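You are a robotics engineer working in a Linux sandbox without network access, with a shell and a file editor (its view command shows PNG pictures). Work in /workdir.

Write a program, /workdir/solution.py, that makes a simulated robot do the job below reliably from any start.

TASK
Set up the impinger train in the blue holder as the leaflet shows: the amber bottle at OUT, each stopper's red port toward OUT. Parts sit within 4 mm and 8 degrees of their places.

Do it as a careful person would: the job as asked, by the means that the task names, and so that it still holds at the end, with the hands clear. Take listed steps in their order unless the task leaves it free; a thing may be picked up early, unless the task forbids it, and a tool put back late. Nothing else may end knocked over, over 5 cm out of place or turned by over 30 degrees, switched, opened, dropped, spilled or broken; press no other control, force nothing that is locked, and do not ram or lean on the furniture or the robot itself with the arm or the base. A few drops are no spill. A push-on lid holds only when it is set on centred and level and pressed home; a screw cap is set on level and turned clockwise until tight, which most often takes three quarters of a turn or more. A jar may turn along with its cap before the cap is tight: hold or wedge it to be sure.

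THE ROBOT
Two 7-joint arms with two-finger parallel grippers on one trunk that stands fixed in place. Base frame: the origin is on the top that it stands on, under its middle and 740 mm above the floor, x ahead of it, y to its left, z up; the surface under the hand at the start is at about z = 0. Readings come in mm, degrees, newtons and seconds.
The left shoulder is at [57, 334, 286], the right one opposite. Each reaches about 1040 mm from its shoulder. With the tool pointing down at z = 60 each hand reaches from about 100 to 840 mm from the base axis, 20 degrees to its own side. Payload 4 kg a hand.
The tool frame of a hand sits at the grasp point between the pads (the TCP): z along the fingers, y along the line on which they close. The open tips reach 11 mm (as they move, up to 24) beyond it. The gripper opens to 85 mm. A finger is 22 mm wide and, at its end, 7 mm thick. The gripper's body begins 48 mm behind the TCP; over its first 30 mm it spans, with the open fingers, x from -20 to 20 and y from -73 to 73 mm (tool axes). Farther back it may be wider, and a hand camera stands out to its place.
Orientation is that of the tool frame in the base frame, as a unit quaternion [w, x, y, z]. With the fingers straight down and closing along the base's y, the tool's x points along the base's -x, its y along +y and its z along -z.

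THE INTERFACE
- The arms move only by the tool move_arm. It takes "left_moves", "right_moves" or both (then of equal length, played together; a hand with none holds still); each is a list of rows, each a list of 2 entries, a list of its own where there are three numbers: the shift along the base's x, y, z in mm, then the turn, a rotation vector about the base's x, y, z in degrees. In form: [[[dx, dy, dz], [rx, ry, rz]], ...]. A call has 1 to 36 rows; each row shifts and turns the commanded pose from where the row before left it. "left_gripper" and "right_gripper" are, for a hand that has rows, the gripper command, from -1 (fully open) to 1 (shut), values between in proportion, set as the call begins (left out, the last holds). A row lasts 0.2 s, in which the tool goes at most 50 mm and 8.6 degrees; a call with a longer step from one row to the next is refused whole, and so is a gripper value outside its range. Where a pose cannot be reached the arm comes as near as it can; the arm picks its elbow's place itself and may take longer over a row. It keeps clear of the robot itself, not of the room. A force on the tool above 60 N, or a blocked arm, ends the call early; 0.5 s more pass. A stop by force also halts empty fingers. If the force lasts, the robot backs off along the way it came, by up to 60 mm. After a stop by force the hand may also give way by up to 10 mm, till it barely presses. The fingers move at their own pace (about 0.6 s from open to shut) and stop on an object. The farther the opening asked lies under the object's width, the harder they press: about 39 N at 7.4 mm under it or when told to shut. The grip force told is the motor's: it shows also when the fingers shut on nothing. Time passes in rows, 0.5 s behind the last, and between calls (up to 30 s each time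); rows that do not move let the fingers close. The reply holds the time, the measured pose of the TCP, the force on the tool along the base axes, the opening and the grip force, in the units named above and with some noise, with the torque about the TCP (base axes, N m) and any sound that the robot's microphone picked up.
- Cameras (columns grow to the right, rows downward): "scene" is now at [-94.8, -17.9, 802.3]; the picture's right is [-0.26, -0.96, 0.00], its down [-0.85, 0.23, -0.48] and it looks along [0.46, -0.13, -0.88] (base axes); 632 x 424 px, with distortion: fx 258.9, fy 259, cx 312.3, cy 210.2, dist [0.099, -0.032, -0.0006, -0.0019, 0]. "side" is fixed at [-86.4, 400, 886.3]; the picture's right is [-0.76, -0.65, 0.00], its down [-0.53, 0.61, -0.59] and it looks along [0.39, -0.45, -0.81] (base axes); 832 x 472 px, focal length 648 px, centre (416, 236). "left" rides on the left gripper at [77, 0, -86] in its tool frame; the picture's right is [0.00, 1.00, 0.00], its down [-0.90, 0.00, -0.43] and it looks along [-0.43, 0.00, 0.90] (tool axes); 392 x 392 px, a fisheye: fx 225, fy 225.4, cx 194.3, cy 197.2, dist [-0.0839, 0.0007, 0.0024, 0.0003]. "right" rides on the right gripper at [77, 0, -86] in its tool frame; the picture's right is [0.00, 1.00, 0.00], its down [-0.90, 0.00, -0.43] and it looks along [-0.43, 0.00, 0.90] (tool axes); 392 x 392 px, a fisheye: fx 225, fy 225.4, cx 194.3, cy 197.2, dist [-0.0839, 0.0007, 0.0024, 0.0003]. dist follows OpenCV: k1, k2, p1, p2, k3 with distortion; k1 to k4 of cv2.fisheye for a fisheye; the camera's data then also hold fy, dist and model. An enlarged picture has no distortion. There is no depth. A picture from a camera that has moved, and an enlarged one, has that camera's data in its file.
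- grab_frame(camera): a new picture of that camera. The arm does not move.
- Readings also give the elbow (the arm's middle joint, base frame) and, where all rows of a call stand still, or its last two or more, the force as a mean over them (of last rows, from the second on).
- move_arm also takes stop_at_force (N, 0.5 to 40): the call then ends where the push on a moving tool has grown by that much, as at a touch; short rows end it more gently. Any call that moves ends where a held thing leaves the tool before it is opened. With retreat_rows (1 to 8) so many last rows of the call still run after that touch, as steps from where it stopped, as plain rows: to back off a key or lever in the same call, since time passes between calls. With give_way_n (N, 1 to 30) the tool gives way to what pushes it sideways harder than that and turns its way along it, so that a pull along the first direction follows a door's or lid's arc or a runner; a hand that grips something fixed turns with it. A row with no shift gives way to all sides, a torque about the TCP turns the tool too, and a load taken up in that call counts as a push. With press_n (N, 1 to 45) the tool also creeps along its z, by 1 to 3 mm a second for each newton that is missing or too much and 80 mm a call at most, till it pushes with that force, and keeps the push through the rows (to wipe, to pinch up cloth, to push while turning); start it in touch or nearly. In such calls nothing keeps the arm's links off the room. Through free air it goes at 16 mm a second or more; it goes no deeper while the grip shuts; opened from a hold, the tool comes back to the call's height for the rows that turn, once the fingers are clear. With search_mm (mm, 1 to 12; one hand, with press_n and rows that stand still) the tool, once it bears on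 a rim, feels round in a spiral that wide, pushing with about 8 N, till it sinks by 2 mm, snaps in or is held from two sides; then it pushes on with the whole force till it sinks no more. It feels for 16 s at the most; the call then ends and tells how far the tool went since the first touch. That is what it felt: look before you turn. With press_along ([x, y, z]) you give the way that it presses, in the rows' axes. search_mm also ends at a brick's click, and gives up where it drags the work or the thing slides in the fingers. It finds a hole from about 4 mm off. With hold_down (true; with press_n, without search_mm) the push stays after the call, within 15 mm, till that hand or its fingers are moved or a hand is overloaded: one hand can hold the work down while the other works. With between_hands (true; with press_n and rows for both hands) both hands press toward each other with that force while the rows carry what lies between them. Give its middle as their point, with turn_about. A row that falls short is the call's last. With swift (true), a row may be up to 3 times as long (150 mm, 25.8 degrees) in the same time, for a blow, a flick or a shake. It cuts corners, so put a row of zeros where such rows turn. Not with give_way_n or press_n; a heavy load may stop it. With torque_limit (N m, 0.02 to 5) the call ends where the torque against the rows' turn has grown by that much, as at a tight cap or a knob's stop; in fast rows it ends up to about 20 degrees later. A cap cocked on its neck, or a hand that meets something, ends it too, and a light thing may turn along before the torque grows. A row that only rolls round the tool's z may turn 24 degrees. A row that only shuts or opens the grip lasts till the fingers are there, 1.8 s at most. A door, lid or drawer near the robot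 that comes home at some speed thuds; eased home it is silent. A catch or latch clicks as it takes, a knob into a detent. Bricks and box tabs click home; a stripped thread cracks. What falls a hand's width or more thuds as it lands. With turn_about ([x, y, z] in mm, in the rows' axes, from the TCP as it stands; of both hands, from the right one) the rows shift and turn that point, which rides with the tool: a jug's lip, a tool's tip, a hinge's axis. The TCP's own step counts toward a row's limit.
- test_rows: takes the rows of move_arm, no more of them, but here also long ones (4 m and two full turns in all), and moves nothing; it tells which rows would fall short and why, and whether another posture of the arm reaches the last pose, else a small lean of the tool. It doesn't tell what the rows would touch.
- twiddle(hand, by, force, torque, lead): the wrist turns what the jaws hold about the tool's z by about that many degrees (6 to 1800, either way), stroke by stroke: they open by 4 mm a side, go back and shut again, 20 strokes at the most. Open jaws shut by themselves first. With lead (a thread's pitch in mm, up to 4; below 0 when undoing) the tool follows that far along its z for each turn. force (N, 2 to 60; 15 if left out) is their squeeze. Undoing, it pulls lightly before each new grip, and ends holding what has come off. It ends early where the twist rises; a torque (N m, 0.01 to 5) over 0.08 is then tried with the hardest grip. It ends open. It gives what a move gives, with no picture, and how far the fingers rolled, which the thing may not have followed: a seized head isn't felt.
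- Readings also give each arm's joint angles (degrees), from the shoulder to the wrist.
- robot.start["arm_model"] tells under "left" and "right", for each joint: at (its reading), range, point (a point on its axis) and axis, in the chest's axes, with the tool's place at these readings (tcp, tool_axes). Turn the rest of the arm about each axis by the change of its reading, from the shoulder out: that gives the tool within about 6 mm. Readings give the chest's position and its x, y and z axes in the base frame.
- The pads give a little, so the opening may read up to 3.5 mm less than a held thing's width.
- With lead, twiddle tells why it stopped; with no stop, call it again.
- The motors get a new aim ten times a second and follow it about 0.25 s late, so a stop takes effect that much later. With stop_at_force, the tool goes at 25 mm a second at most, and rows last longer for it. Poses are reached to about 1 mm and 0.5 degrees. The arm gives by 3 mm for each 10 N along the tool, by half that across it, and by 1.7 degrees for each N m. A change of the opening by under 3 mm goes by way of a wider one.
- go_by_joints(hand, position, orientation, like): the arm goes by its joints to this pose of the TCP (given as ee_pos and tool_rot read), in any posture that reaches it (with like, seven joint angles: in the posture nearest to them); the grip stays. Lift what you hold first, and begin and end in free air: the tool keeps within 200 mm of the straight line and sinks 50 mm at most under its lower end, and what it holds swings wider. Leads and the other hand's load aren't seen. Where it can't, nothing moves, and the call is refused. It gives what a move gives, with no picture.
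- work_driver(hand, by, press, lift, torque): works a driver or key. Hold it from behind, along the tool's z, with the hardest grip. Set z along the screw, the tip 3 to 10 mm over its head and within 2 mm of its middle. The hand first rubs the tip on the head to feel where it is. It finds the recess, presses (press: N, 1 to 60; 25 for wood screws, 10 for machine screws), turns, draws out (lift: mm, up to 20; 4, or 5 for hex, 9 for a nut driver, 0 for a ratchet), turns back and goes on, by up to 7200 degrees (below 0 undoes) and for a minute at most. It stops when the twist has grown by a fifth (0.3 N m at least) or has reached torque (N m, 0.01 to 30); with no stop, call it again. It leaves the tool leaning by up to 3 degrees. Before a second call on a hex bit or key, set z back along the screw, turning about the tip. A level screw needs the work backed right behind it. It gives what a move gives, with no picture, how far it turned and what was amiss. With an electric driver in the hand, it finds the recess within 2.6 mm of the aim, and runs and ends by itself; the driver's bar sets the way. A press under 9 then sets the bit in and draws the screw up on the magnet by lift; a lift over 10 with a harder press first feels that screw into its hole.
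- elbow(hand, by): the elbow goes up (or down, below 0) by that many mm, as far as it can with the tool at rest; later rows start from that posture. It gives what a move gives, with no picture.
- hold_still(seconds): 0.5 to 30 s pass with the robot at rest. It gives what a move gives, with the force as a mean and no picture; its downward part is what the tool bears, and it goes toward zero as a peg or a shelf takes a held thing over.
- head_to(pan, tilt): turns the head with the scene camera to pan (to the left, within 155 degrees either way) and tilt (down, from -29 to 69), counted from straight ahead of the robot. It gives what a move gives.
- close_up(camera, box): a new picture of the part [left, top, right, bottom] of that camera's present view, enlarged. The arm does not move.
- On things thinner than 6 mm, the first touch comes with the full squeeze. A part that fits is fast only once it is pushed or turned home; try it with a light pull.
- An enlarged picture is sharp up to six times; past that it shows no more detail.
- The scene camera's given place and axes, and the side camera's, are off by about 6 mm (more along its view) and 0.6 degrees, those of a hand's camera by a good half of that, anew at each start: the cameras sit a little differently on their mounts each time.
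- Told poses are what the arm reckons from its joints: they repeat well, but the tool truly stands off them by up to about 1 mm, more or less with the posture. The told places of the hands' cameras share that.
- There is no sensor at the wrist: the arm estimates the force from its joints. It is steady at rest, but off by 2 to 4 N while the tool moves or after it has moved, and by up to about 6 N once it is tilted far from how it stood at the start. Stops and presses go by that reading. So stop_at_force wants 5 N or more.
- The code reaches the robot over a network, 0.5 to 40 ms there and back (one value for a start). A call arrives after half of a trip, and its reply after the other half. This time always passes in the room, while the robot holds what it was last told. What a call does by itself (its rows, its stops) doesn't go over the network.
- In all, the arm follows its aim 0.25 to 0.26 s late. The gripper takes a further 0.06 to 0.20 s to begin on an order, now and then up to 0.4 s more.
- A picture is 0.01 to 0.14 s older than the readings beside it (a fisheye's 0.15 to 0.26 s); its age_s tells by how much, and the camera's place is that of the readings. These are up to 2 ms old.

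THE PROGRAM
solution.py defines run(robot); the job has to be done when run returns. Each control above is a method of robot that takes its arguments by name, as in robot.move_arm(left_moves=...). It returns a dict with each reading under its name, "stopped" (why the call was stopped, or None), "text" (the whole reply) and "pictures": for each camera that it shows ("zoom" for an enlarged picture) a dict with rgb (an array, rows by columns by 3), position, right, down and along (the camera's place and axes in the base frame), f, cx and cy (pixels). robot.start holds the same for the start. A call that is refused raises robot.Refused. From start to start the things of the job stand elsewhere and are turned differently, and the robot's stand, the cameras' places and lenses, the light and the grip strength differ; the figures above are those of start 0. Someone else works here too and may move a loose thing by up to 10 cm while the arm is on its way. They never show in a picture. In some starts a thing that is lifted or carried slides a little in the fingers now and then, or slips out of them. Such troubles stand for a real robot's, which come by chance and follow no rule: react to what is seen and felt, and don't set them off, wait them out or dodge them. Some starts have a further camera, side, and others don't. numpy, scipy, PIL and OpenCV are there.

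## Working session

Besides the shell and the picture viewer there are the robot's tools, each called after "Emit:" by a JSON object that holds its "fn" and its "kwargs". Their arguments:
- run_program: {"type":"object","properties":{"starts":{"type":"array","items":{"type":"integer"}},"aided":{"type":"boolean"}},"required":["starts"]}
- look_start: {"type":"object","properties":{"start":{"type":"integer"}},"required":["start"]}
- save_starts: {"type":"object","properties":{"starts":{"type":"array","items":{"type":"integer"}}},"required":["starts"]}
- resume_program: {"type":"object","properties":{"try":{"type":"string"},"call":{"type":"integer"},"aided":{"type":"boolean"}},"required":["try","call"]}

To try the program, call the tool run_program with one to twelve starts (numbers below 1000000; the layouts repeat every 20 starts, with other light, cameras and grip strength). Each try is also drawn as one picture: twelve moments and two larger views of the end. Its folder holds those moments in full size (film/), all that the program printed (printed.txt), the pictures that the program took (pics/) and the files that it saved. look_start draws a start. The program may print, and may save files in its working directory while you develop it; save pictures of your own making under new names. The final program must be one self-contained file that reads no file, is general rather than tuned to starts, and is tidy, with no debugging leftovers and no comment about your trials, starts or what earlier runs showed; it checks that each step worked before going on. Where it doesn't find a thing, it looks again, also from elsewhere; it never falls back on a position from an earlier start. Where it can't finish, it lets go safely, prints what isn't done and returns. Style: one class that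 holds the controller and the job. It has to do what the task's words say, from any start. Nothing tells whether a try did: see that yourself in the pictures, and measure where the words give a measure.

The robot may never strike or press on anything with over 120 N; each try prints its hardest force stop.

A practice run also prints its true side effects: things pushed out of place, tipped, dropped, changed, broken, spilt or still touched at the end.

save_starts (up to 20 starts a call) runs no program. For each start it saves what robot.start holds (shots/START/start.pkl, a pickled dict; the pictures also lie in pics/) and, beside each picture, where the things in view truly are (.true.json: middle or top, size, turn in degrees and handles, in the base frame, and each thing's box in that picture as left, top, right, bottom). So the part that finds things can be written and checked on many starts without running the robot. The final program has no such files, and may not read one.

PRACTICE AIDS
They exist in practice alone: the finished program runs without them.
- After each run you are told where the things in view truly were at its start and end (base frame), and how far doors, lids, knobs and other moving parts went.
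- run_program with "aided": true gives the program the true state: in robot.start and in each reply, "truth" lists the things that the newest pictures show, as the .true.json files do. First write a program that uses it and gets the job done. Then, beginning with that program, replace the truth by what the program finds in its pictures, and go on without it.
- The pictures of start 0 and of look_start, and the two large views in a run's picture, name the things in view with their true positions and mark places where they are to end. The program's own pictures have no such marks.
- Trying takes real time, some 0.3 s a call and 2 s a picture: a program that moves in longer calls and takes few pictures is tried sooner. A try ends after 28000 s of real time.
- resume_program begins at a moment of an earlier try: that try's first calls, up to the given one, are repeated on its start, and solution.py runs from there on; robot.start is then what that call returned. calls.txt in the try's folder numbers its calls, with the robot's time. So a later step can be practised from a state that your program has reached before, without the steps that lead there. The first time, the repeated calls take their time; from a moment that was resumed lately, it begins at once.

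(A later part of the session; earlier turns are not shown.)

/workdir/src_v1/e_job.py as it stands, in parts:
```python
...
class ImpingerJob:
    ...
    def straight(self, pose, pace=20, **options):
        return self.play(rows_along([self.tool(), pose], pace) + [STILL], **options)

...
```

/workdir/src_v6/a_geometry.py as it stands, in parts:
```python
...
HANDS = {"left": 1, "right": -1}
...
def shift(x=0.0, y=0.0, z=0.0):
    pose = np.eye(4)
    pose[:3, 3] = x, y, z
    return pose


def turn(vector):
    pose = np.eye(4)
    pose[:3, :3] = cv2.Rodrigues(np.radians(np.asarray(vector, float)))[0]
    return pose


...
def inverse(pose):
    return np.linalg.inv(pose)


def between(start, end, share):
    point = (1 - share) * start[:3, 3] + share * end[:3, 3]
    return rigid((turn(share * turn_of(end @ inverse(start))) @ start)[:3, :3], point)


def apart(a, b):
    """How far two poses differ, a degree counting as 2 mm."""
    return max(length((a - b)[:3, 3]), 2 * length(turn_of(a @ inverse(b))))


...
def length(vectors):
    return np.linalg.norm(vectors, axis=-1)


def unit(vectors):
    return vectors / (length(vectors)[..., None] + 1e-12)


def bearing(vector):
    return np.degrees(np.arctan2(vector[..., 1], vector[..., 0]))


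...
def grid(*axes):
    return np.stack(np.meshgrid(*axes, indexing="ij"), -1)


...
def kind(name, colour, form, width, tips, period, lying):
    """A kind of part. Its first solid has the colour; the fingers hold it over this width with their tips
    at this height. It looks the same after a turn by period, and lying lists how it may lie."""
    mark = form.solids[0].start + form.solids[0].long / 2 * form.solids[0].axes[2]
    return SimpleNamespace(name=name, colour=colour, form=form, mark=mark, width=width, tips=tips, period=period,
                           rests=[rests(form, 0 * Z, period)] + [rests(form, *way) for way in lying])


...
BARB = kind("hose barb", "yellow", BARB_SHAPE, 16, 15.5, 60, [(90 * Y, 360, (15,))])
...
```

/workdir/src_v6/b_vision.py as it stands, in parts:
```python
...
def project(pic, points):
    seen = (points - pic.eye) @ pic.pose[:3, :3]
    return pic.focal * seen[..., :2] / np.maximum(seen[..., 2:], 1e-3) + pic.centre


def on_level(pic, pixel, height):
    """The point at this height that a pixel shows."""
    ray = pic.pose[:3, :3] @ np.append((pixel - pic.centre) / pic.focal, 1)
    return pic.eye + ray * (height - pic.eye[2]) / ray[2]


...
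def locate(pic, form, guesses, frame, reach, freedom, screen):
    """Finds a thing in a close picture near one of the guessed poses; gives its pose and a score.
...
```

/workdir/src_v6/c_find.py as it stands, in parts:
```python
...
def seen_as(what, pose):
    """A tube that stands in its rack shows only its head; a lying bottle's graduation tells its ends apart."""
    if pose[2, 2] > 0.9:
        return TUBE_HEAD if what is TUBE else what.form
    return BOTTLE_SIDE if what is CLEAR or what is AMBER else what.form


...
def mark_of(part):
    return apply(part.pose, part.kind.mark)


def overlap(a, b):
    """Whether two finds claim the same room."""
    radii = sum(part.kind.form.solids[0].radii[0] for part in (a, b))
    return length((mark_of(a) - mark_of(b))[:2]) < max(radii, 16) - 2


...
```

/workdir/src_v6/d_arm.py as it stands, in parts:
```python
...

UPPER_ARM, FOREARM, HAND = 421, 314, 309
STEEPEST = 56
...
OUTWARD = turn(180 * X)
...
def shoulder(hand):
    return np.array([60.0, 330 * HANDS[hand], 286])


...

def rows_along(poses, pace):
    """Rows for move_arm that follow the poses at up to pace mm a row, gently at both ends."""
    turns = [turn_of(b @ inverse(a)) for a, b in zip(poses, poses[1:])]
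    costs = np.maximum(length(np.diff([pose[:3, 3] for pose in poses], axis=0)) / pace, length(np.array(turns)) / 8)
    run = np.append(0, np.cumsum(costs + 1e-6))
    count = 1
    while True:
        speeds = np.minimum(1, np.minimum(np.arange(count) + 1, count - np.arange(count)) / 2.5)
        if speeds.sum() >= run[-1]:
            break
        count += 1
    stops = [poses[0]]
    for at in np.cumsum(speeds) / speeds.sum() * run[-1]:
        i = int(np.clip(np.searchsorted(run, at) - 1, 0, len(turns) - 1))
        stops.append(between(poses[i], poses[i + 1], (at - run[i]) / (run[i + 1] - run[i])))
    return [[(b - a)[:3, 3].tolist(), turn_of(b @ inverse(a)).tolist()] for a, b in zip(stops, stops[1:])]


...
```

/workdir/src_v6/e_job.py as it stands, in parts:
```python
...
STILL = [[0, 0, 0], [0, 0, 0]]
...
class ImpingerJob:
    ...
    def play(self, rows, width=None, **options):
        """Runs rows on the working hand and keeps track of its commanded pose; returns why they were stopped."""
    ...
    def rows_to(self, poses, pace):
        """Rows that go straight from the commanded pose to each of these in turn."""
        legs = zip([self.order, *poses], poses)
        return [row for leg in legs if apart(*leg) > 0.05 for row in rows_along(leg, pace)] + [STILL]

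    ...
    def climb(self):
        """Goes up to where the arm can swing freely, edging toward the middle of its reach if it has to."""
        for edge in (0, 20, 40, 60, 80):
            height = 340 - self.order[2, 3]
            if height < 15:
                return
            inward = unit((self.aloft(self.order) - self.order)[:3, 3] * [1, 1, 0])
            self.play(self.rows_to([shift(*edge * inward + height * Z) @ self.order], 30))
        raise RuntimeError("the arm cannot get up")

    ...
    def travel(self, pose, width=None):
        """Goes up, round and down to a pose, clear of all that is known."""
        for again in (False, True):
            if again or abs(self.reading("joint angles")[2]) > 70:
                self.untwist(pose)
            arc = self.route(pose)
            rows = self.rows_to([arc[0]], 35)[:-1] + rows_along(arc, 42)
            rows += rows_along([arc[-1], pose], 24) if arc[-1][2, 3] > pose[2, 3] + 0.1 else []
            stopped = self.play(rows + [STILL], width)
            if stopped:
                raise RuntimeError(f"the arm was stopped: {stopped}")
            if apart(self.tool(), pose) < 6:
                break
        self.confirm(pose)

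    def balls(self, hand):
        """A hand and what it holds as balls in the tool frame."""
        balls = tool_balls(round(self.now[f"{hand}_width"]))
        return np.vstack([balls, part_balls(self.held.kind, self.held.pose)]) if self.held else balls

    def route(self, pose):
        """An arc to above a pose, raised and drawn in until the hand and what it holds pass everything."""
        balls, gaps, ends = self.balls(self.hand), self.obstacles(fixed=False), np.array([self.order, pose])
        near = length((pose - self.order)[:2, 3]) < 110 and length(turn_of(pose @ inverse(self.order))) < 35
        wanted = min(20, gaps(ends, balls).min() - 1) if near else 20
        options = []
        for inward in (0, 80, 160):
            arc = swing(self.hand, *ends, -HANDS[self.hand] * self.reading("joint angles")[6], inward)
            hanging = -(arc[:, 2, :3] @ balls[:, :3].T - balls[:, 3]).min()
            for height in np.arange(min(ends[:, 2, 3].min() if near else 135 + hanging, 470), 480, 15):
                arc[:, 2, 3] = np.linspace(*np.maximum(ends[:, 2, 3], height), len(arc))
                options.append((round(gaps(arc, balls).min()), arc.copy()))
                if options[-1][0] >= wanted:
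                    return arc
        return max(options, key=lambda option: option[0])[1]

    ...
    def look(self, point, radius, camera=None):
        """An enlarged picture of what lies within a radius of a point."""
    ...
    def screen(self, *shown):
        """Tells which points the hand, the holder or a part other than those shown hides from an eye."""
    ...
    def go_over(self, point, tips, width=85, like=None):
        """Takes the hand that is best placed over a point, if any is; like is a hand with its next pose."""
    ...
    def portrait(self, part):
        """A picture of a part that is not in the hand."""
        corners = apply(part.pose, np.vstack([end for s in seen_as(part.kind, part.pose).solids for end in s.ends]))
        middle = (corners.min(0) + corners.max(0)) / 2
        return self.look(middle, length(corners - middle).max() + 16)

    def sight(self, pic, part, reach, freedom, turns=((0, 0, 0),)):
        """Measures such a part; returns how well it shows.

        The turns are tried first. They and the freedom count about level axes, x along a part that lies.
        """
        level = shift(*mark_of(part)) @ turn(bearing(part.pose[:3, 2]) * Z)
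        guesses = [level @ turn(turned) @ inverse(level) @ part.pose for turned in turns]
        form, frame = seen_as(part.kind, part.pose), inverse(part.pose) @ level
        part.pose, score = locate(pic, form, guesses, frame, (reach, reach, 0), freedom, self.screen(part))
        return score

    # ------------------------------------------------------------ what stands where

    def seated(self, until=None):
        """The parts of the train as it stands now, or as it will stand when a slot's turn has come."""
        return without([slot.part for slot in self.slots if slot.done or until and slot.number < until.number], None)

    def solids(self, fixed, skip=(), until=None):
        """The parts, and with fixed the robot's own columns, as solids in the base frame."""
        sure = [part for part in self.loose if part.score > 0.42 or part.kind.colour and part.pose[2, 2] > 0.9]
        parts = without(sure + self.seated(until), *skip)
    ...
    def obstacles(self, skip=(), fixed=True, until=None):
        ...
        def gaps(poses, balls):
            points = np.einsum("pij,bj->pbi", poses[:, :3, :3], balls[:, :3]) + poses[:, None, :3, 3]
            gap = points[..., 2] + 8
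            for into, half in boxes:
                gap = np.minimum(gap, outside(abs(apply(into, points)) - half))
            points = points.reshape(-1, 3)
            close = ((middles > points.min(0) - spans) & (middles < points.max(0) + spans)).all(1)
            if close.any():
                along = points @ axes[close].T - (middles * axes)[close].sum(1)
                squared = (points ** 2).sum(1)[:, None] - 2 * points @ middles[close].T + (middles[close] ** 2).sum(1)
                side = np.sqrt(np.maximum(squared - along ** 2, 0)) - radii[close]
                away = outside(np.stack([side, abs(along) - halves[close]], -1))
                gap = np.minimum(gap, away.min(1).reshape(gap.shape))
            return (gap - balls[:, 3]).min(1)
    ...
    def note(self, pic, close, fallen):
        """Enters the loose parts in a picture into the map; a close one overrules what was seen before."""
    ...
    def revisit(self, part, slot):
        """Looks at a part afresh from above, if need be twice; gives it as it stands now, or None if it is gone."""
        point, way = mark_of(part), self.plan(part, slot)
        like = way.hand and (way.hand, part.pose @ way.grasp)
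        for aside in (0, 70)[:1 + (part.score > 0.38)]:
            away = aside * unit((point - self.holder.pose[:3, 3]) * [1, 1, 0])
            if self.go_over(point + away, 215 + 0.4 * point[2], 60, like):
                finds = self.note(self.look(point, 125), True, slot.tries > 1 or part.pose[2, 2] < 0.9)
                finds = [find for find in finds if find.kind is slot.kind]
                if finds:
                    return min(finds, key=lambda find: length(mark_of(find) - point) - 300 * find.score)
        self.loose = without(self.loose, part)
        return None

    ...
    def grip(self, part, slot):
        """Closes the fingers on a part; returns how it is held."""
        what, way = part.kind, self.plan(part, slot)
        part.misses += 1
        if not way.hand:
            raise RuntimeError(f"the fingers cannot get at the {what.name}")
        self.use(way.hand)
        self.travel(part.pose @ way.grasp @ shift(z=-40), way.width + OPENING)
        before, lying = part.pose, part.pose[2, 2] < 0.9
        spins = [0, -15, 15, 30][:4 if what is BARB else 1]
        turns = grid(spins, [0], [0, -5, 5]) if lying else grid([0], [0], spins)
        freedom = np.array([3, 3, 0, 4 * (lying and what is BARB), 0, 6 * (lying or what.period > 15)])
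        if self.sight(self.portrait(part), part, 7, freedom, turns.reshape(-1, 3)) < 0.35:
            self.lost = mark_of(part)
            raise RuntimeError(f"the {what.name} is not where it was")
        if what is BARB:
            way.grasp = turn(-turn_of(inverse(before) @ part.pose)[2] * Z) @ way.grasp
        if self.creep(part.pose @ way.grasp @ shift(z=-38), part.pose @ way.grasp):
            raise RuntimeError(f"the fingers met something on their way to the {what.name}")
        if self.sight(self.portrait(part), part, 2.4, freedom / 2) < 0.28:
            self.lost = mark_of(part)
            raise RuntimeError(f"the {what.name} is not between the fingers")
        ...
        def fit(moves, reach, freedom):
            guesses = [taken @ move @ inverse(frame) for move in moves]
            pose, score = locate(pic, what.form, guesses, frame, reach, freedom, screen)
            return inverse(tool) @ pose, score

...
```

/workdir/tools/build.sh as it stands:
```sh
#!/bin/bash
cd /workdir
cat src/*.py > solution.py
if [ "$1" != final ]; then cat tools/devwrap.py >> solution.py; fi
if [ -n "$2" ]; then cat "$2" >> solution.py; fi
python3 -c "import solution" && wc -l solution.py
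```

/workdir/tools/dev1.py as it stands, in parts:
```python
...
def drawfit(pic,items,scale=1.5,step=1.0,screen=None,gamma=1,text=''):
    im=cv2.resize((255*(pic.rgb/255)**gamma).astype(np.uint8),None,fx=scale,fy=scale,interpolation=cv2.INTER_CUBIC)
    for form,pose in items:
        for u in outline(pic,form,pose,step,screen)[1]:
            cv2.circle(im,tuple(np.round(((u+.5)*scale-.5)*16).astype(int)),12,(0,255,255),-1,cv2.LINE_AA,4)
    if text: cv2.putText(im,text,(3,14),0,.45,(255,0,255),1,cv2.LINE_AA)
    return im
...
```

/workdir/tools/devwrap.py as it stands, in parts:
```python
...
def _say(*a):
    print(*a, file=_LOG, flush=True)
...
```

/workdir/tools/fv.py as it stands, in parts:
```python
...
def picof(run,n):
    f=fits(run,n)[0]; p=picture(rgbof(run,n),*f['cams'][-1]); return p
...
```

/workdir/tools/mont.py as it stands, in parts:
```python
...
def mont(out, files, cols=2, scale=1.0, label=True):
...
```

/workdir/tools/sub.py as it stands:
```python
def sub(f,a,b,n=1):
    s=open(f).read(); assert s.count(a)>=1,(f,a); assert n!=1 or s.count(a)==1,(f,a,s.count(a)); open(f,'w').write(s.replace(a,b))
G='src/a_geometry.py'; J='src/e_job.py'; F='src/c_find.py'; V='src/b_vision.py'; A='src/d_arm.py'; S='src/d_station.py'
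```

View /workdir/tmp/a.png

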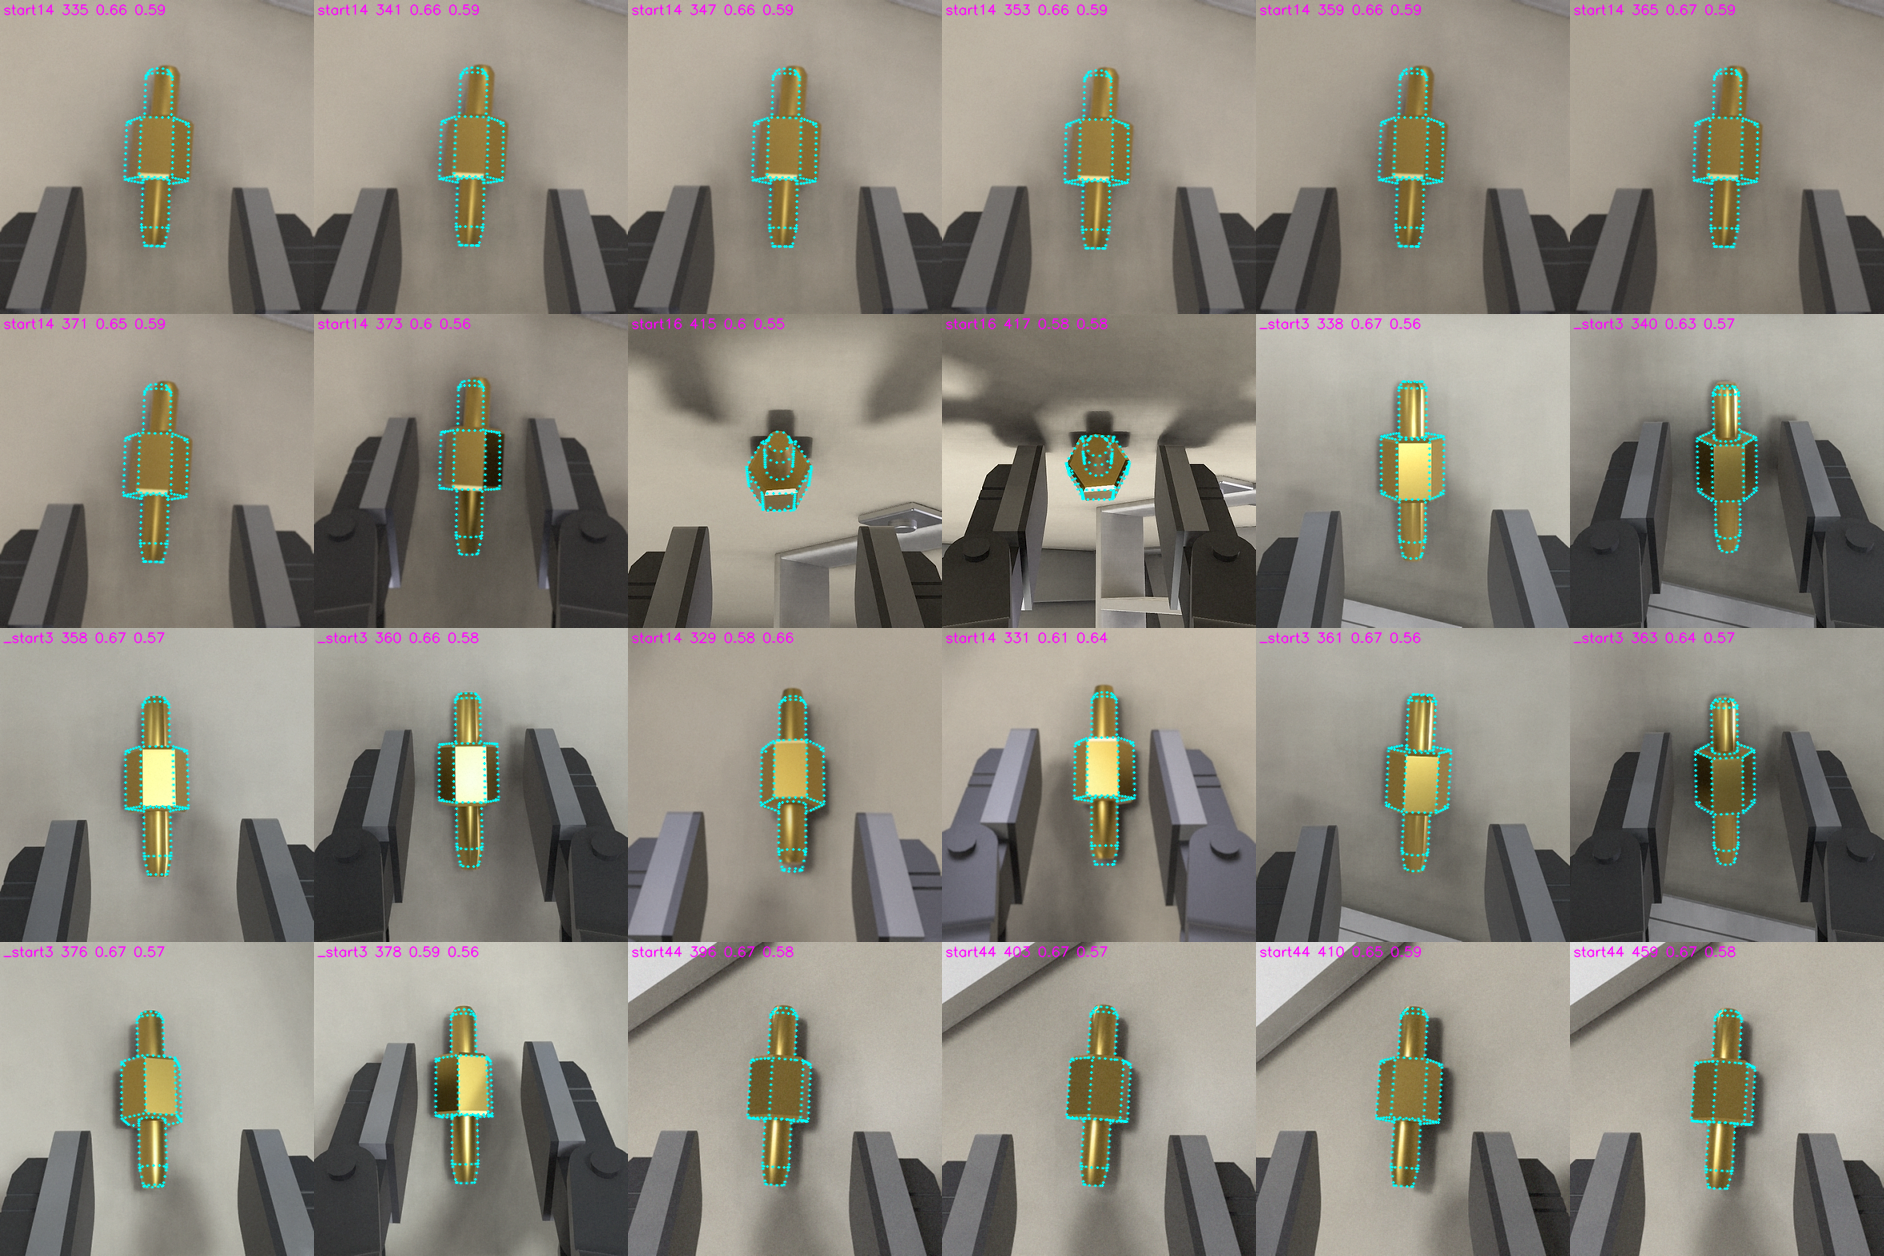

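```bash
cd /workdir && cat > tmp/e.py <<'EOF'
exec(open('tools/sub.py').read())
sub(G,'''def apart(a, b):''','''def straight(start, end):
    return [between(start, end, share) for share in np.linspace(0, 1, 12)]


def apart(a, b):''')
sub(A,'''def rows_along(poses, pace):''','''def centres(poses, balls):
    """Where balls that ride on the tool are at each of its poses."""
    return np.einsum("pij,bj->pbi", poses[:, :3, :3], balls[:, :3]) + poses[:, None, :3, 3]


def skirting(poses, balls):
    """The poses, pushed outward where the balls would come too near one of the shoulders."""
    poses = np.array(poses)
    for hand in HANDS:
        away = centres(poses, balls) - shoulder(hand)
        needed = np.sqrt(np.maximum((SHOULDER + balls[:, 3]) ** 2 - away[..., 2] ** 2, 0))
        short = np.maximum(needed - length(away[..., :2]), 0)
        poses[:, :2, 3] += short.max(1)[:, None] * unit((short[..., None] * away[..., :2]).sum(1))
    return poses


def rows_along(poses, pace):''')
sub(A,'UPPER_ARM, FOREARM, HAND = 421, 314, 309','SHOULDER, UPPER_ARM, FOREARM, HAND = 86, 421, 314, 309')
sub(J,'''            points = np.einsum("pij,bj->pbi", poses[:, :3, :3], balls[:, :3]) + poses[:, None, :3, 3]
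''','''            points = centres(poses, balls)
''')
sub(J,'''            self.play(self.rows_to([shift(*edge * inward + height * Z) @ self.order], 30))
''','''            up = straight(self.order, shift(*edge * inward + height * Z) @ self.order)
            self.play(rows_along([self.order, *skirting(up[1:], self.balls(self.hand))], 30) + [STILL])
''')
sub(J,'''            arc = self.route(pose)
            rows = self.rows_to([arc[0]], 35)[:-1] + rows_along(arc, 42)
            rows += rows_along([arc[-1], pose], 24) if arc[-1][2, 3] > pose[2, 3] + 0.1 else []
            stopped = self.play(rows + [STILL], width)
''','''            arc, balls = self.route(pose), self.balls(self.hand)
            up, over, down = (skirting(leg, balls) for leg in (straight(self.order, arc[0]), arc, straight(arc[-1], pose)))
            rows = rows_along([self.order, *up[1:]], 35) + rows_along(over, 42) + rows_along([*down[:-1], pose], 24)
            stopped = self.play(rows + [STILL], width)
''')
sub(J,'''            up, over, down = (skirting(leg, balls) for leg in (straight(self.order, arc[0]), arc, straight(arc[-1], pose)))
''','''            legs = straight(self.order, arc[0]), arc, straight(arc[-1], pose)
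            up, over, down = (skirting(leg, balls) for leg in legs)
''')
sub(J,'options.append((round(gaps(arc, balls).min()), arc.copy()))','options.append((round(gaps(skirting(arc, balls), balls).min()), arc.copy()))')
sub(J,'''        level = shift(*mark_of(part)) @ turn(bearing(part.pose[:3, 2]) * Z)
        guesses = [level @ turn(turned) @ inverse(level) @ part.pose for turned in turns]
        form, frame = seen_as(part.kind, part.pose), inverse(part.pose) @ level
        part.pose, score = locate(pic, form, guesses, frame, (reach, reach, 0), freedom, self.screen(part))
        return score
''','''        level = shift(*mark_of(part)) @ turn(bearing(part.pose[:3, 2]) * Z)
        form, frame = seen_as(part.kind, part.pose), inverse(part.pose) @ level
        guesses = [level @ turn(z * Z) @ turn((x, y, 0)) @ inverse(frame) for x, y, z in turns]
        part.pose, score = locate(pic, form, guesses, frame, (reach, reach, 0), freedom, self.screen(part))
        part.pose = shift(*on_level(pic, project(pic, mark_of(part)), level[2, 3]) - mark_of(part)) @ part.pose
        return score

    def tell_ends(self, part):
        """Settles from a close picture which way round a part lies."""
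        pic, mark, fits = self.portrait(part), shift(*mark_of(part)), []
        for pose in (part.pose, mark @ turn(180 * Z) @ inverse(mark) @ part.pose):
            part.pose = pose
            fits.append((self.sight(pic, part, 4, *leeway(part)), part.pose))
        part.pose = max(fits, key=lambda fit: fit[0])[1]
''')
sub(J,'''                    return min(finds, key=lambda find: length(mark_of(find) - point) - 300 * find.score)
''','''                    part = min(finds, key=lambda find: length(mark_of(find) - point) - 300 * find.score)
                    if part.pose[2, 2] < 0.9:
                        self.tell_ends(part)
                    return part
''')
sub(J,'''        before, lying = part.pose, part.pose[2, 2] < 0.9
        spins = [0, -15, 15, 30][:4 if what is BARB else 1]
        turns = grid(spins, [0], [0, -5, 5]) if lying else grid([0], [0], spins)
        freedom = np.array([3, 3, 0, 4 * (lying and what is BARB), 0, 6 * (lying or what.period > 15)])
        if self.sight(self.portrait(part), part, 7, freedom, turns.reshape(-1, 3)) < 0.35:
''','''        before, (freedom, turns) = part.pose, leeway(part)
        if self.sight(self.portrait(part), part, 7, freedom, turns) < 0.35:
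''')
sub(F,'''def overlap(a, b):''','''def leeway(part):
    """How far a part that rests on the table may likely be off, and the turns that are worth trying."""
    lying, hexagonal = part.pose[2, 2] < 0.9, part.kind is BARB
    spins = [0, -15, 15, 30][:4 if hexagonal else 1]
    turns = grid(spins, [0], [0, -5, 5]) if lying else grid([0], [0], spins)
    freedom = [3, 3, 0, 4 * (lying and hexagonal), 0, 6 * (lying or part.kind.period > 15)]
    return np.array(freedom), turns.reshape(-1, 3)


def overlap(a, b):''')
EOF
python3 tmp/e.py && awk 'length > 120 {print FILENAME": "FNR}' src/* ; grep -n "centres" src/*.py
cat > tmp/exp2.py <<'EOF'

_Dev = ImpingerJob
class ImpingerJob(_Dev):
    def make_room(self):
        r = np.random.default_rng(1)
        for part in [p for p in self.loose if p.pose[2, 2] < .9 and p.score > .42]:
            point = mark_of(part); _say('LYING', part.kind.name, point)
            for i in range(10):
                self.hand and self.go_over(point + np.append(r.uniform(-50, 50, 2) * (i > 0), 0), 215 + .4 * point[2], 60, (self.hand, turn(r.uniform(0, 360) * Z) @ OUTWARD))
                finds = [f for f in self.note(self.look(point, 125), True, True) if f.kind is part.kind and length(mark_of(f) - point) < 30]
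                if finds:
                    a = bearing(finds[0].pose[:3, 2]); self.tell_ends(finds[0])
                    _say('ENDS', part.kind.name, round(a), round(bearing(finds[0].pose[:3, 2])), [round(f['score'], 2) for f in _FITS[-2:]], _FITS[-1]['n'])
    def build(self): return False
EOF
tools/build.sh dev tmp/exp2.py; rm -f log.txt; grep -l "hose_L" runs/0{09,11,13}_*/log.txt | while read f; do echo $f $(grep -m1 MAP $f | grep -o "[a-z]*_L([-0-9,]*):[4-9][0-9]"); done
```

```text
src/c_find.py:88:    _, _, stats, centres = cv2.connectedComponentsWithStats(mask)
src/c_find.py:90:    for area, centre in zip(stats[1:, cv2.CC_STAT_AREA], centres[1:]):
src/d_arm.py:62:def centres(poses, balls):
src/d_arm.py:71:        away = centres(poses, balls) - shoulder(hand)
src/e_job.py:334:            points = centres(poses, balls)
1748 solution.py
runs/009_start1/log.txt
runs/009_start13/log.txt
runs/009_start14/log.txt hose_L(389,-221):43
runs/009_start15/log.txt
runs/009_start16/log.txt
runs/009_start18/log.txt inlet_L(289,306):47
runs/009_start3/log.txt hose_L(383,-559):41 hose_L(467,-622):48
runs/009_start4/log.txt
runs/009_start5/log.txt glass_L(245,-289):61
runs/009_start8/log.txt
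runs/011_start1/log.txt
runs/011_start11/log.txt inlet_L(325,-12):40
runs/011_start12/log.txt
runs/011_start14/log.txt hose_L(378,-179):47
runs/011_start16/log.txt hose_L(239,-208):44
runs/011_start17/log.txt
runs/011_start22/log.txt
runs/011_start3/log.txt hose_L(467,-622):44 hose_L(129,-579):44
runs/011_start5/log.txt glass_L(246,-289):61
runs/011_start8/log.txt
runs/013_start68/log.txt
runs/013_start69/log.txt
runs/013_start71/log.txt
runs/013_start72/log.txt hose_L(171,131):40
runs/013_start73/log.txt
runs/013_start74/log.txt hose_L(379,-179):54
runs/013_start75/log.txt
runs/013_start76/log.txt hose_L(241,-207):40
runs/013_start77/log.txt
runs/013_start78/log.txt hose_L(389,-57):43
```

```bash
cd /workdir && sed -i 's/def centres(poses, balls)/def ball_points(poses, balls)/; s/centres(poses, balls)/ball_points(poses, balls)/' src/d_arm.py src/e_job.py && tools/build.sh dev tmp/exp2.py; rm -f log.txt
```

```text
1748 solution.py
```

Emit:
{"fn": "run_program", "kwargs": {"starts": [83,94,114,134,103,85], "aided": true}}

```text
start 83: the program ran to its end; ended at 805 s after 109 calls; force stops 0; side effects: none; picture: runs/014_start83/film.png
truly, at the start (base frame, mm): clear impinger bottle middle [157.0, -355.0, 50.0], turned 135.0 degrees; impinger stopper middle [444.0, -279.0, 20.0], turned -175.0 degrees; dip tube middle [285.0, -40.0, 64.0], turned 90.0 degrees; clear impinger bottle middle [241.0, -97.0, 50.0], turned -123.0 degrees; impinger stopper middle [438.0, -171.0, 20.0], turned -42.0 degrees; dip tube middle [325.0, -40.0, 64.0], turned 90.0 degrees; clear impinger bottle middle [381.0, -261.0, 50.0], turned 179.0 degrees; impinger stopper middle [341.0, -727.0, 20.0], turned -133.0 degrees; dip tube middle [365.0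, -40.0, 64.0], turned 90.0 degrees; amber impinger bottle middle [371.0, -188.0, 50.0], turned 100.0 degrees; impinger stopper middle [471.0, -844.0, 20.0], turned -125.0 degrees; dip tube middle [405.0, -40.0, 64.0], turned 90.0 degrees; glass bend middle [125.0, -573.0, 20.0], turned 13.0 degrees; glass bend middle [413.0, -545.0, 20.0], turned -125.0 degrees; glass bend middle [399.0, -820.0, 20.0], turned 73.0 degrees; inlet filter middle [93.0, -811.0, 23.0], turned 168.0 degrees
truly, at the end (base frame, mm): clear impinger bottle middle [157.0, -355.0, 50.0], turned 135.0 degrees; impinger stopper middle [444.0, -279.0, 20.0], turned -175.0 degrees; dip tube middle [285.0, -40.0, 64.0], turned 90.0 degrees; clear impinger bottle middle [241.0, -97.0, 50.0], turned -123.0 degrees; impinger stopper middle [438.0, -171.0, 20.0], turned -42.0 degrees; dip tube middle [325.0, -40.0, 64.0], turned 90.0 degrees; clear impinger bottle middle [381.0, -261.0, 50.0], turned 179.0 degrees; impinger stopper middle [341.0, -727.0, 20.0], turned -133.0 degrees; dip tube middle [365.0, -40.0, 64.0], turned 90.0 degrees; amber impinger bottle middle [371.0, -188.0, 50.0], turned 100.0 degrees; impinger stopper middle [471.0, -844.0, 20.0], turned -125.0 degrees; dip tube middle [405.0, -40.0, 64.0], turned 90.0 degrees; glass bend middle [125.0, -573.0, 20.0], turned 13.0 degrees; glass bend middle [413.0, -545.0, 20.0], turned -125.0 degrees; glass bend middle [399.0, -820.0, 20.0], turned 73.0 degrees; inlet filter middle [93.0, -811.0, 23.0], turned 168.0 degrees
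[] not done: clear bottle, clear bottle, clear bottle, amber bo

start 94: the program ran to its end; ended at 480 s after 90 calls; force stops 0; side effects: none; picture: runs/014_start94/film.png
truly, at the start (base frame, mm): clear impinger bottle middle [133.0, -74.0, 50.0], turned -112.0 degrees; impinger stopper middle [343.0, -21.0, 20.0], turned 55.0 degrees; dip tube middle [235.0, 310.0, 64.0], turned 90.0 degrees; clear impinger bottle middle [123.0, 149.0, 50.0], turned 37.0 degrees; impinger stopper middle [431.0, 131.0, 20.0], turned -140.0 degrees; dip tube middle [275.0, 310.0, 64.0], turned 90.0 degrees; clear impinger bottle middle [296.0, 84.0, 50.0], turned -167.0 degrees; impinger stopper middle [226.0, -493.0, 20.0], turned -133.0 degrees; dip tube middle [315.0, 310.0, 64.0], turned 90.0 degrees; amber impinger bottle middle [289.0, 211.0, 50.0], turned -125.0 degrees; impinger stopper middle [310.0, -488.0, 20.0], turned -166.0 degrees; dip tube middle [355.0, 310.0, 64.0], turned 90.0 degrees; glass bend middle [68.0, -108.0, 20.0], turned -101.0 degrees; glass bend middle [177.0, -380.0, 20.0], turned 82.0 degrees; glass bend middle [315.0, -421.0, 20.0], turned 9.0 degrees; inlet filter middle [327.0, -182.0, 23.0], turned -43.0 degrees
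truly, at the end (base frame, mm): clear impinger bottle middle [133.0, -74.0, 50.0], turned -112.0 degrees; impinger stopper middle [343.0, -21.0, 20.0], turned 55.0 degrees; dip tube middle [235.0, 310.0, 64.0], turned 90.0 degrees; clear impinger bottle middle [123.0, 149.0, 50.0], turned 37.0 degrees; impinger stopper middle [431.0, 131.0, 20.0], turned -140.0 degrees; dip tube middle [275.0, 310.0, 64.0], turned 90.0 degrees; clear impinger bottle middle [296.0, 84.0, 50.0], turned -167.0 degrees; impinger stopper middle [226.0, -493.0, 20.0], turned -133.0 degrees; dip tube middle [315.0, 310.0, 64.0], turned 90.0 degrees; amber impinger bottle middle [289.0, 211.0, 50.0], turned -125.0 degrees; impinger stopper middle [310.0, -488.0, 20.0], turned -166.0 degrees; dip tube middle [355.0, 310.0, 64.0], turned 90.0 degrees; glass bend middle [68.0, -108.0, 20.0], turned -101.0 degrees; glass bend middle [177.0, -380.0, 20.0], turned 82.0 degrees; glass bend middle [315.0, -421.0, 20.0], turned 9.0 degrees; inlet filter middle [327.0, -182.0, 23.0], turned -43.0 degrees
[] not done: clear bottle, clear bottle, clear bottle, amber bo

start 114: the program ran to its end; ended at 488 s after 90 calls; force stops 0; side effects: none; picture: runs/014_start114/film.png
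truly, at the start (base frame, mm): clear impinger bottle middle [133.0, -74.0, 50.0], turned -112.0 degrees; impinger stopper middle [343.0, -21.0, 20.0], turned 55.0 degrees; dip tube middle [235.0, 310.0, 64.0], turned 90.0 degrees; clear impinger bottle middle [123.0, 149.0, 50.0], turned 37.0 degrees; impinger stopper middle [431.0, 131.0, 20.0], turned -140.0 degrees; dip tube middle [275.0, 310.0, 64.0], turned 90.0 degrees; clear impinger bottle middle [296.0, 84.0, 50.0], turned -167.0 degrees; impinger stopper middle [226.0, -493.0, 20.0], turned -133.0 degrees; dip tube middle [315.0, 310.0, 64.0], turned 90.0 degrees; amber impinger bottle middle [289.0, 211.0, 50.0], turned -125.0 degrees; impinger stopper middle [310.0, -488.0, 20.0], turned -166.0 degrees; dip tube middle [355.0, 310.0, 64.0], turned 90.0 degrees; glass bend middle [68.0, -108.0, 20.0], turned -101.0 degrees; glass bend middle [177.0, -380.0, 20.0], turned 82.0 degrees; glass bend middle [315.0, -421.0, 20.0], turned 9.0 degrees; inlet filter middle [327.0, -182.0, 23.0], turned -43.0 degrees
truly, at the end (base frame, mm): clear impinger bottle middle [133.0, -74.0, 50.0], turned -112.0 degrees; impinger stopper middle [343.0, -21.0, 20.0], turned 55.0 degrees; dip tube middle [235.0, 310.0, 64.0], turned 90.0 degrees; clear impinger bottle middle [123.0, 149.0, 50.0], turned 37.0 degrees; impinger stopper middle [431.0, 131.0, 20.0], turned -140.0 degrees; dip tube middle [275.0, 310.0, 64.0], turned 90.0 degrees; clear impinger bottle middle [296.0, 84.0, 50.0], turned -167.0 degrees; impinger stopper middle [226.0, -493.0, 20.0], turned -133.0 degrees; dip tube middle [315.0, 310.0, 64.0], turned 90.0 degrees; amber impinger bottle middle [289.0, 211.0, 50.0], turned -125.0 degrees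; impinger stopper middle [310.0, -488.0, 20.0], turned -166.0 degrees; dip tube middle [355.0, 310.0, 64.0], turned 90.0 degrees; glass bend middle [68.0, -108.0, 20.0], turned -101.0 degrees; glass bend middle [177.0, -380.0, 20.0], turned 82.0 degrees; glass bend middle [315.0, -421.0, 20.0], turned 9.0 degrees; inlet filter middle [327.0, -182.0, 23.0], turned -43.0 degrees
[] not done: clear bottle, clear bottle, clear bottle, amber bo

start 134: the program ran to its end; ended at 486 s after 90 calls; force stops 0; side effects: none; picture: runs/014_start134/film.png
truly, at the start (base frame, mm): clear impinger bottle middle [133.0, -75.0, 50.0], turned -112.0 degrees; impinger stopper middle [343.0, -21.0, 20.0], turned 55.0 degrees; dip tube middle [235.0, 310.0, 64.0], turned 90.0 degrees; clear impinger bottle middle [123.0, 149.0, 50.0], turned 37.0 degrees; impinger stopper middle [431.0, 131.0, 20.0], turned -140.0 degrees; dip tube middle [275.0, 310.0, 64.0], turned 90.0 degrees; clear impinger bottle middle [296.0, 84.0, 50.0], turned -167.0 degrees; impinger stopper middle [226.0, -493.0, 20.0], turned -134.0 degrees; dip tube middle [315.0, 310.0, 64.0], turned 90.0 degrees; amber impinger bottle middle [289.0, 211.0, 50.0], turned -125.0 degrees; impinger stopper middle [310.0, -488.0, 20.0], turned -166.0 degrees; dip tube middle [355.0, 310.0, 64.0], turned 90.0 degrees; glass bend middle [68.0, -108.0, 20.0], turned -101.0 degrees; glass bend middle [177.0, -380.0, 20.0], turned 82.0 degrees; glass bend middle [314.0, -421.0, 20.0], turned 9.0 degrees; inlet filter middle [327.0, -182.0, 23.0], turned -43.0 degrees
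truly, at the end (base frame, mm): clear impinger bottle middle [133.0, -75.0, 50.0], turned -112.0 degrees; impinger stopper middle [343.0, -21.0, 20.0], turned 55.0 degrees; dip tube middle [235.0, 310.0, 64.0], turned 90.0 degrees; clear impinger bottle middle [123.0, 149.0, 50.0], turned 37.0 degrees; impinger stopper middle [431.0, 131.0, 20.0], turned -140.0 degrees; dip tube middle [275.0, 310.0, 64.0], turned 90.0 degrees; clear impinger bottle middle [296.0, 84.0, 50.0], turned -167.0 degrees; impinger stopper middle [226.0, -493.0, 20.0], turned -134.0 degrees; dip tube middle [315.0, 310.0, 64.0], turned 90.0 degrees; amber impinger bottle middle [289.0, 211.0, 50.0], turned -125.0 degrees; impinger stopper middle [310.0, -488.0, 20.0], turned -166.0 degrees; dip tube middle [355.0, 310.0, 64.0], turned 90.0 degrees; glass bend middle [68.0, -108.0, 20.0], turned -101.0 degrees; glass bend middle [177.0, -380.0, 20.0], turned 82.0 degrees; glass bend middle [314.0, -421.0, 20.0], turned 9.0 degrees; inlet filter middle [327.0, -182.0, 23.0], turned -43.0 degrees
[] not done: clear bottle, clear bottle, clear bottle, amber bo

start 103: the program ran to its end; ended at 619 s after 111 calls; force stops 0; side effects: none; picture: runs/014_start103/film.png
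truly, at the start (base frame, mm): clear impinger bottle middle [157.0, -355.0, 50.0], turned 135.0 degrees; impinger stopper middle [444.0, -279.0, 20.0], turned -175.0 degrees; dip tube middle [285.0, -40.0, 64.0], turned 90.0 degrees; clear impinger bottle middle [241.0, -97.0, 50.0], turned -123.0 degrees; impinger stopper middle [438.0, -171.0, 20.0], turned -42.0 degrees; dip tube middle [325.0, -40.0, 64.0], turned 90.0 degrees; clear impinger bottle middle [381.0, -261.0, 50.0], turned 179.0 degrees; impinger stopper middle [341.0, -727.0, 20.0], turned -133.0 degrees; dip tube middle [365.0, -40.0, 64.0], turned 90.0 degrees; amber impinger bottle middle [371.0, -188.0, 50.0], turned 100.0 degrees; impinger stopper middle [471.0, -844.0, 20.0], turned -125.0 degrees; dip tube middle [405.0, -40.0, 64.0], turned 90.0 degrees; glass bend middle [125.0, -573.0, 20.0], turned 13.0 degrees; glass bend middle [413.0, -545.0, 20.0], turned -125.0 degrees; glass bend middle [399.0, -820.0, 20.0], turned 73.0 degrees; inlet filter middle [93.0, -811.0, 23.0], turned 168.0 degrees
truly, at the end (base frame, mm): clear impinger bottle middle [157.0, -355.0, 50.0], turned 135.0 degrees; impinger stopper middle [444.0, -279.0, 20.0], turned -175.0 degrees; dip tube middle [285.0, -40.0, 64.0], turned 90.0 degrees; clear impinger bottle middle [241.0, -97.0, 50.0], turned -123.0 degrees; impinger stopper middle [438.0, -171.0, 20.0], turned -42.0 degrees; dip tube middle [325.0, -40.0, 64.0], turned 90.0 degrees; clear impinger bottle middle [381.0, -261.0, 50.0], turned 179.0 degrees; impinger stopper middle [341.0, -727.0, 20.0], turned -133.0 degrees; dip tube middle [365.0, -40.0, 64.0], turned 90.0 degrees; amber impinger bottle middle [371.0, -188.0, 50.0], turned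 100.0 degrees; impinger stopper middle [471.0, -844.0, 20.0], turned -125.0 degrees; dip tube middle [405.0, -40.0, 64.0], turned 90.0 degrees; glass bend middle [125.0, -573.0, 20.0], turned 13.0 degrees; glass bend middle [413.0, -545.0, 20.0], turned -125.0 degrees; glass bend middle [399.0, -820.0, 20.0], turned 73.0 degrees; inlet filter middle [93.0, -811.0, 23.0], turned 168.0 degrees
[] not done: clear bottle, clear bottle, clear bottle, amber bo

start 85: the program ran to its end; ended at 498 s after 92 calls; force stops 0; side effects: none; picture: runs/014_start85/film.png
truly, at the start (base frame, mm): clear impinger bottle middle [82.0, -82.0, 50.0], turned -20.0 degrees; impinger stopper middle [340.0, -13.0, 20.0], turned 2.0 degrees; dip tube middle [285.0, 160.0, 64.0], turned 90.0 degrees; clear impinger bottle middle [191.0, 104.0, 50.0], turned 7.0 degrees; impinger stopper middle [419.0, 13.0, 20.0], turned -4.0 degrees; dip tube middle [325.0, 160.0, 64.0], turned 90.0 degrees; clear impinger bottle middle [205.0, -33.0, 50.0], turned -2.0 degrees; impinger stopper middle [117.0, -440.0, 20.0], turned 38.0 degrees; dip tube middle [365.0, 160.0, 64.0], turned 90.0 degrees; amber impinger bottle middle [283.0, 73.0, 50.0], turned -67.0 degrees; impinger stopper middle [476.0, -539.0, 20.0], turned 83.0 degrees; dip tube middle [405.0, 160.0, 64.0], turned 90.0 degrees; glass bend middle [121.0, -626.0, 20.0], turned -119.0 degrees; glass bend middle [158.0, -351.0, 20.0], turned -11.0 degrees; glass bend middle [253.0, -270.0, 5.0], turned 160.0 degrees; inlet filter middle [238.0, -152.0, 23.0], turned -77.0 degrees
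truly, at the end (base frame, mm): clear impinger bottle middle [82.0, -82.0, 50.0], turned -20.0 degrees; impinger stopper middle [340.0, -13.0, 20.0], turned 2.0 degrees; dip tube middle [285.0, 160.0, 64.0], turned 90.0 degrees; clear impinger bottle middle [191.0, 104.0, 50.0], turned 7.0 degrees; impinger stopper middle [419.0, 13.0, 20.0], turned -4.0 degrees; dip tube middle [325.0, 160.0, 64.0], turned 90.0 degrees; clear impinger bottle middle [205.0, -33.0, 50.0], turned -2.0 degrees; impinger stopper middle [117.0, -440.0, 20.0], turned 38.0 degrees; dip tube middle [365.0, 160.0, 64.0], turned 90.0 degrees; amber impinger bottle middle [283.0, 73.0, 50.0], turned -67.0 degrees; impinger stopper middle [476.0, -539.0, 20.0], turned 83.0 degrees; dip tube middle [405.0, 160.0, 64.0], turned 90.0 degrees; glass bend middle [121.0, -626.0, 20.0], turned -119.0 degrees; glass bend middle [158.0, -351.0, 20.0], turned -11.0 degrees; glass bend middle [253.0, -270.0, 5.0], turned 160.0 degrees; inlet filter middle [238.0, -152.0, 23.0], turned -77.0 degrees
[] not done: clear bottle, clear bottle, clear bottle, amber bo
```

```bash
cd /workdir; for r in runs/014_*; do echo $r; grep -E "LYING|ENDS|Trace|!!" $r/log.txt | sed 's/np.float64//g' | cut -c1-100; done
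```

```text
runs/014_start103
LYING hose barb [ 490.6 -619.7    7.8]
ENDS hose barb 13 13 [0.64, 0.54] [61]
ENDS hose barb 14 13 [0.66, 0.57] [64]
ENDS hose barb 14 13 [0.66, 0.56] [67]
ENDS hose barb 14 14 [0.62, 0.54] [70]
ENDS hose barb 13 13 [0.64, 0.57] [74]
ENDS hose barb 14 13 [0.64, 0.54] [78]
ENDS hose barb 14 13 [0.65, 0.55] [81]
ENDS hose barb 14 13 [0.66, 0.57] [84]
ENDS hose barb 14 13 [0.66, 0.58] [87]
ENDS hose barb 18 14 [0.65, 0.58] [90]
LYING hose barb [ 111.7 -581.2    7.8]
  !! not done: clear bottle, clear bottle, clear bottle, amber bottle, stopper, stopper, stopper, st
runs/014_start114
LYING hose barb [ 386.  -200.     7.8]
ENDS hose barb -76 104 [0.61, 0.67] [60]
ENDS hose barb -77 104 [0.61, 0.65] [63]
ENDS hose barb -77 104 [0.6, 0.63] [66]
ENDS hose barb -77 102 [0.55, 0.65] [69]
ENDS hose barb 104 104 [0.6, 0.5] [73]
ENDS hose barb -77 103 [0.52, 0.57] [77]
ENDS hose barb -76 103 [0.55, 0.64] [80]
ENDS hose barb -76 104 [0.63, 0.66] [83]
ENDS hose barb -76 104 [0.62, 0.68] [86]
ENDS hose barb -76 104 [0.61, 0.65] [89]
  !! not done: clear bottle, clear bottle, clear bottle, amber bottle, stopper, stopper, stopper, st
runs/014_start134
LYING hose barb [ 382.9 -201.     7.8]
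ENDS hose barb -76 104 [0.61, 0.66] [60]
ENDS hose barb -76 104 [0.59, 0.63] [63]
ENDS hose barb -76 103 [0.58, 0.62] [66]
ENDS hose barb -77 104 [0.57, 0.66] [69]
ENDS hose barb 104 104 [0.63, 0.53] [73]
ENDS hose barb -76 104 [0.53, 0.56] [77]
ENDS hose barb -77 103 [0.54, 0.63] [80]
ENDS hose barb -76 104 [0.62, 0.65] [83]
ENDS hose barb -76 104 [0.61, 0.63] [86]
ENDS hose barb -76 104 [0.6, 0.66] [89]
  !! not done: clear bottle, clear bottle, clear bottle, amber bottle, stopper, stopper, stopper, st
runs/014_start83
LYING hose barb [ 489.4 -619.6    7.8]
ENDS hose barb 14 14 [0.68, 0.58] [59]
ENDS hose barb 14 13 [0.66, 0.58] [62]
ENDS hose barb 13 13 [0.67, 0.58] [65]
ENDS hose barb 13 14 [0.61, 0.54] [68]
ENDS hose barb -162 14 [0.57, 0.63] [72]
ENDS hose barb 14 13 [0.65, 0.55] [76]
ENDS hose barb 14 13 [0.68, 0.57] [79]
ENDS hose barb 14 13 [0.67, 0.58] [82]
ENDS hose barb 13 14 [0.64, 0.56] [85]
ENDS hose barb 18 14 [0.65, 0.59] [88]
LYING hose barb [ 110.5 -583.1    7.8]
  !! not done: clear bottle, clear bottle, clear bottle, amber bottle, stopper, stopper, stopper, st
runs/014_start85
LYING glass bend [ 256.2 -255.9    6.1]
ENDS glass bend 69 70 [0.64, 0.33] [62]
ENDS glass bend 69 70 [0.63, 0.34] [66]
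ENDS glass bend 69 70 [0.6, 0.35] [69]
ENDS glass bend 71 70 [0.54, 0.37] [72]
ENDS glass bend 70 70 [0.6, 0.37] [75]
ENDS glass bend 69 70 [0.56, 0.34] [79]
ENDS glass bend 70 70 [0.55, 0.37] [82]
ENDS glass bend 69 69 [0.55, 0.38] [85]
ENDS glass bend 69 70 [0.62, 0.32] [88]
ENDS glass bend 71 70 [0.61, 0.34] [91]
  !! not done: clear bottle, clear bottle, clear bottle, amber bottle, stopper, stopper, stopper, st
runs/014_start94
LYING hose barb [ 383.7 -199.8    7.8]
ENDS hose barb -76 104 [0.61, 0.67] [60]
ENDS hose barb -76 104 [0.61, 0.64] [63]
ENDS hose barb -77 104 [0.59, 0.64] [66]
ENDS hose barb -75 103 [0.56, 0.65] [69]
ENDS hose barb 104 104 [0.62, 0.51] [73]
ENDS hose barb -76 104 [0.52, 0.57] [77]
ENDS hose barb -76 103 [0.55, 0.64] [80]
ENDS hose barb -76 104 [0.64, 0.66] [83]
ENDS hose barb -76 104 [0.63, 0.64] [86]
ENDS hose barb -76 104 [0.62, 0.67] [89]
  !! not done: clear bottle, clear bottle, clear bottle, amber bottle, stopper, stopper, stopper, st
```

```bash
cd /workdir && cat > tmp/q.py <<'EOF'
import sys
sys.argv=['x']
src=open('tools/fv.py').read().split("if __name__")[0]; exec(src)
ims=[]
for run,n in [('014_start94',86),('014_start94',83),('014_start134',86),('014_start103',61)]:
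    pic=picof(run,n); F=fits(run,n)
    ims.append(drawfit(pic,[],1.25,1.5,None,.8,f'{n}'))
    for f in F: ims.append(drawfit(pic,[(BARB.form,f['pose'])],1.25,1.5,None,.8,f"{f['score']:.2f}"))
mont('tmp/a.png',ims,3)
EOF
python3 tmp/q.py
```

```text
(no output)
```

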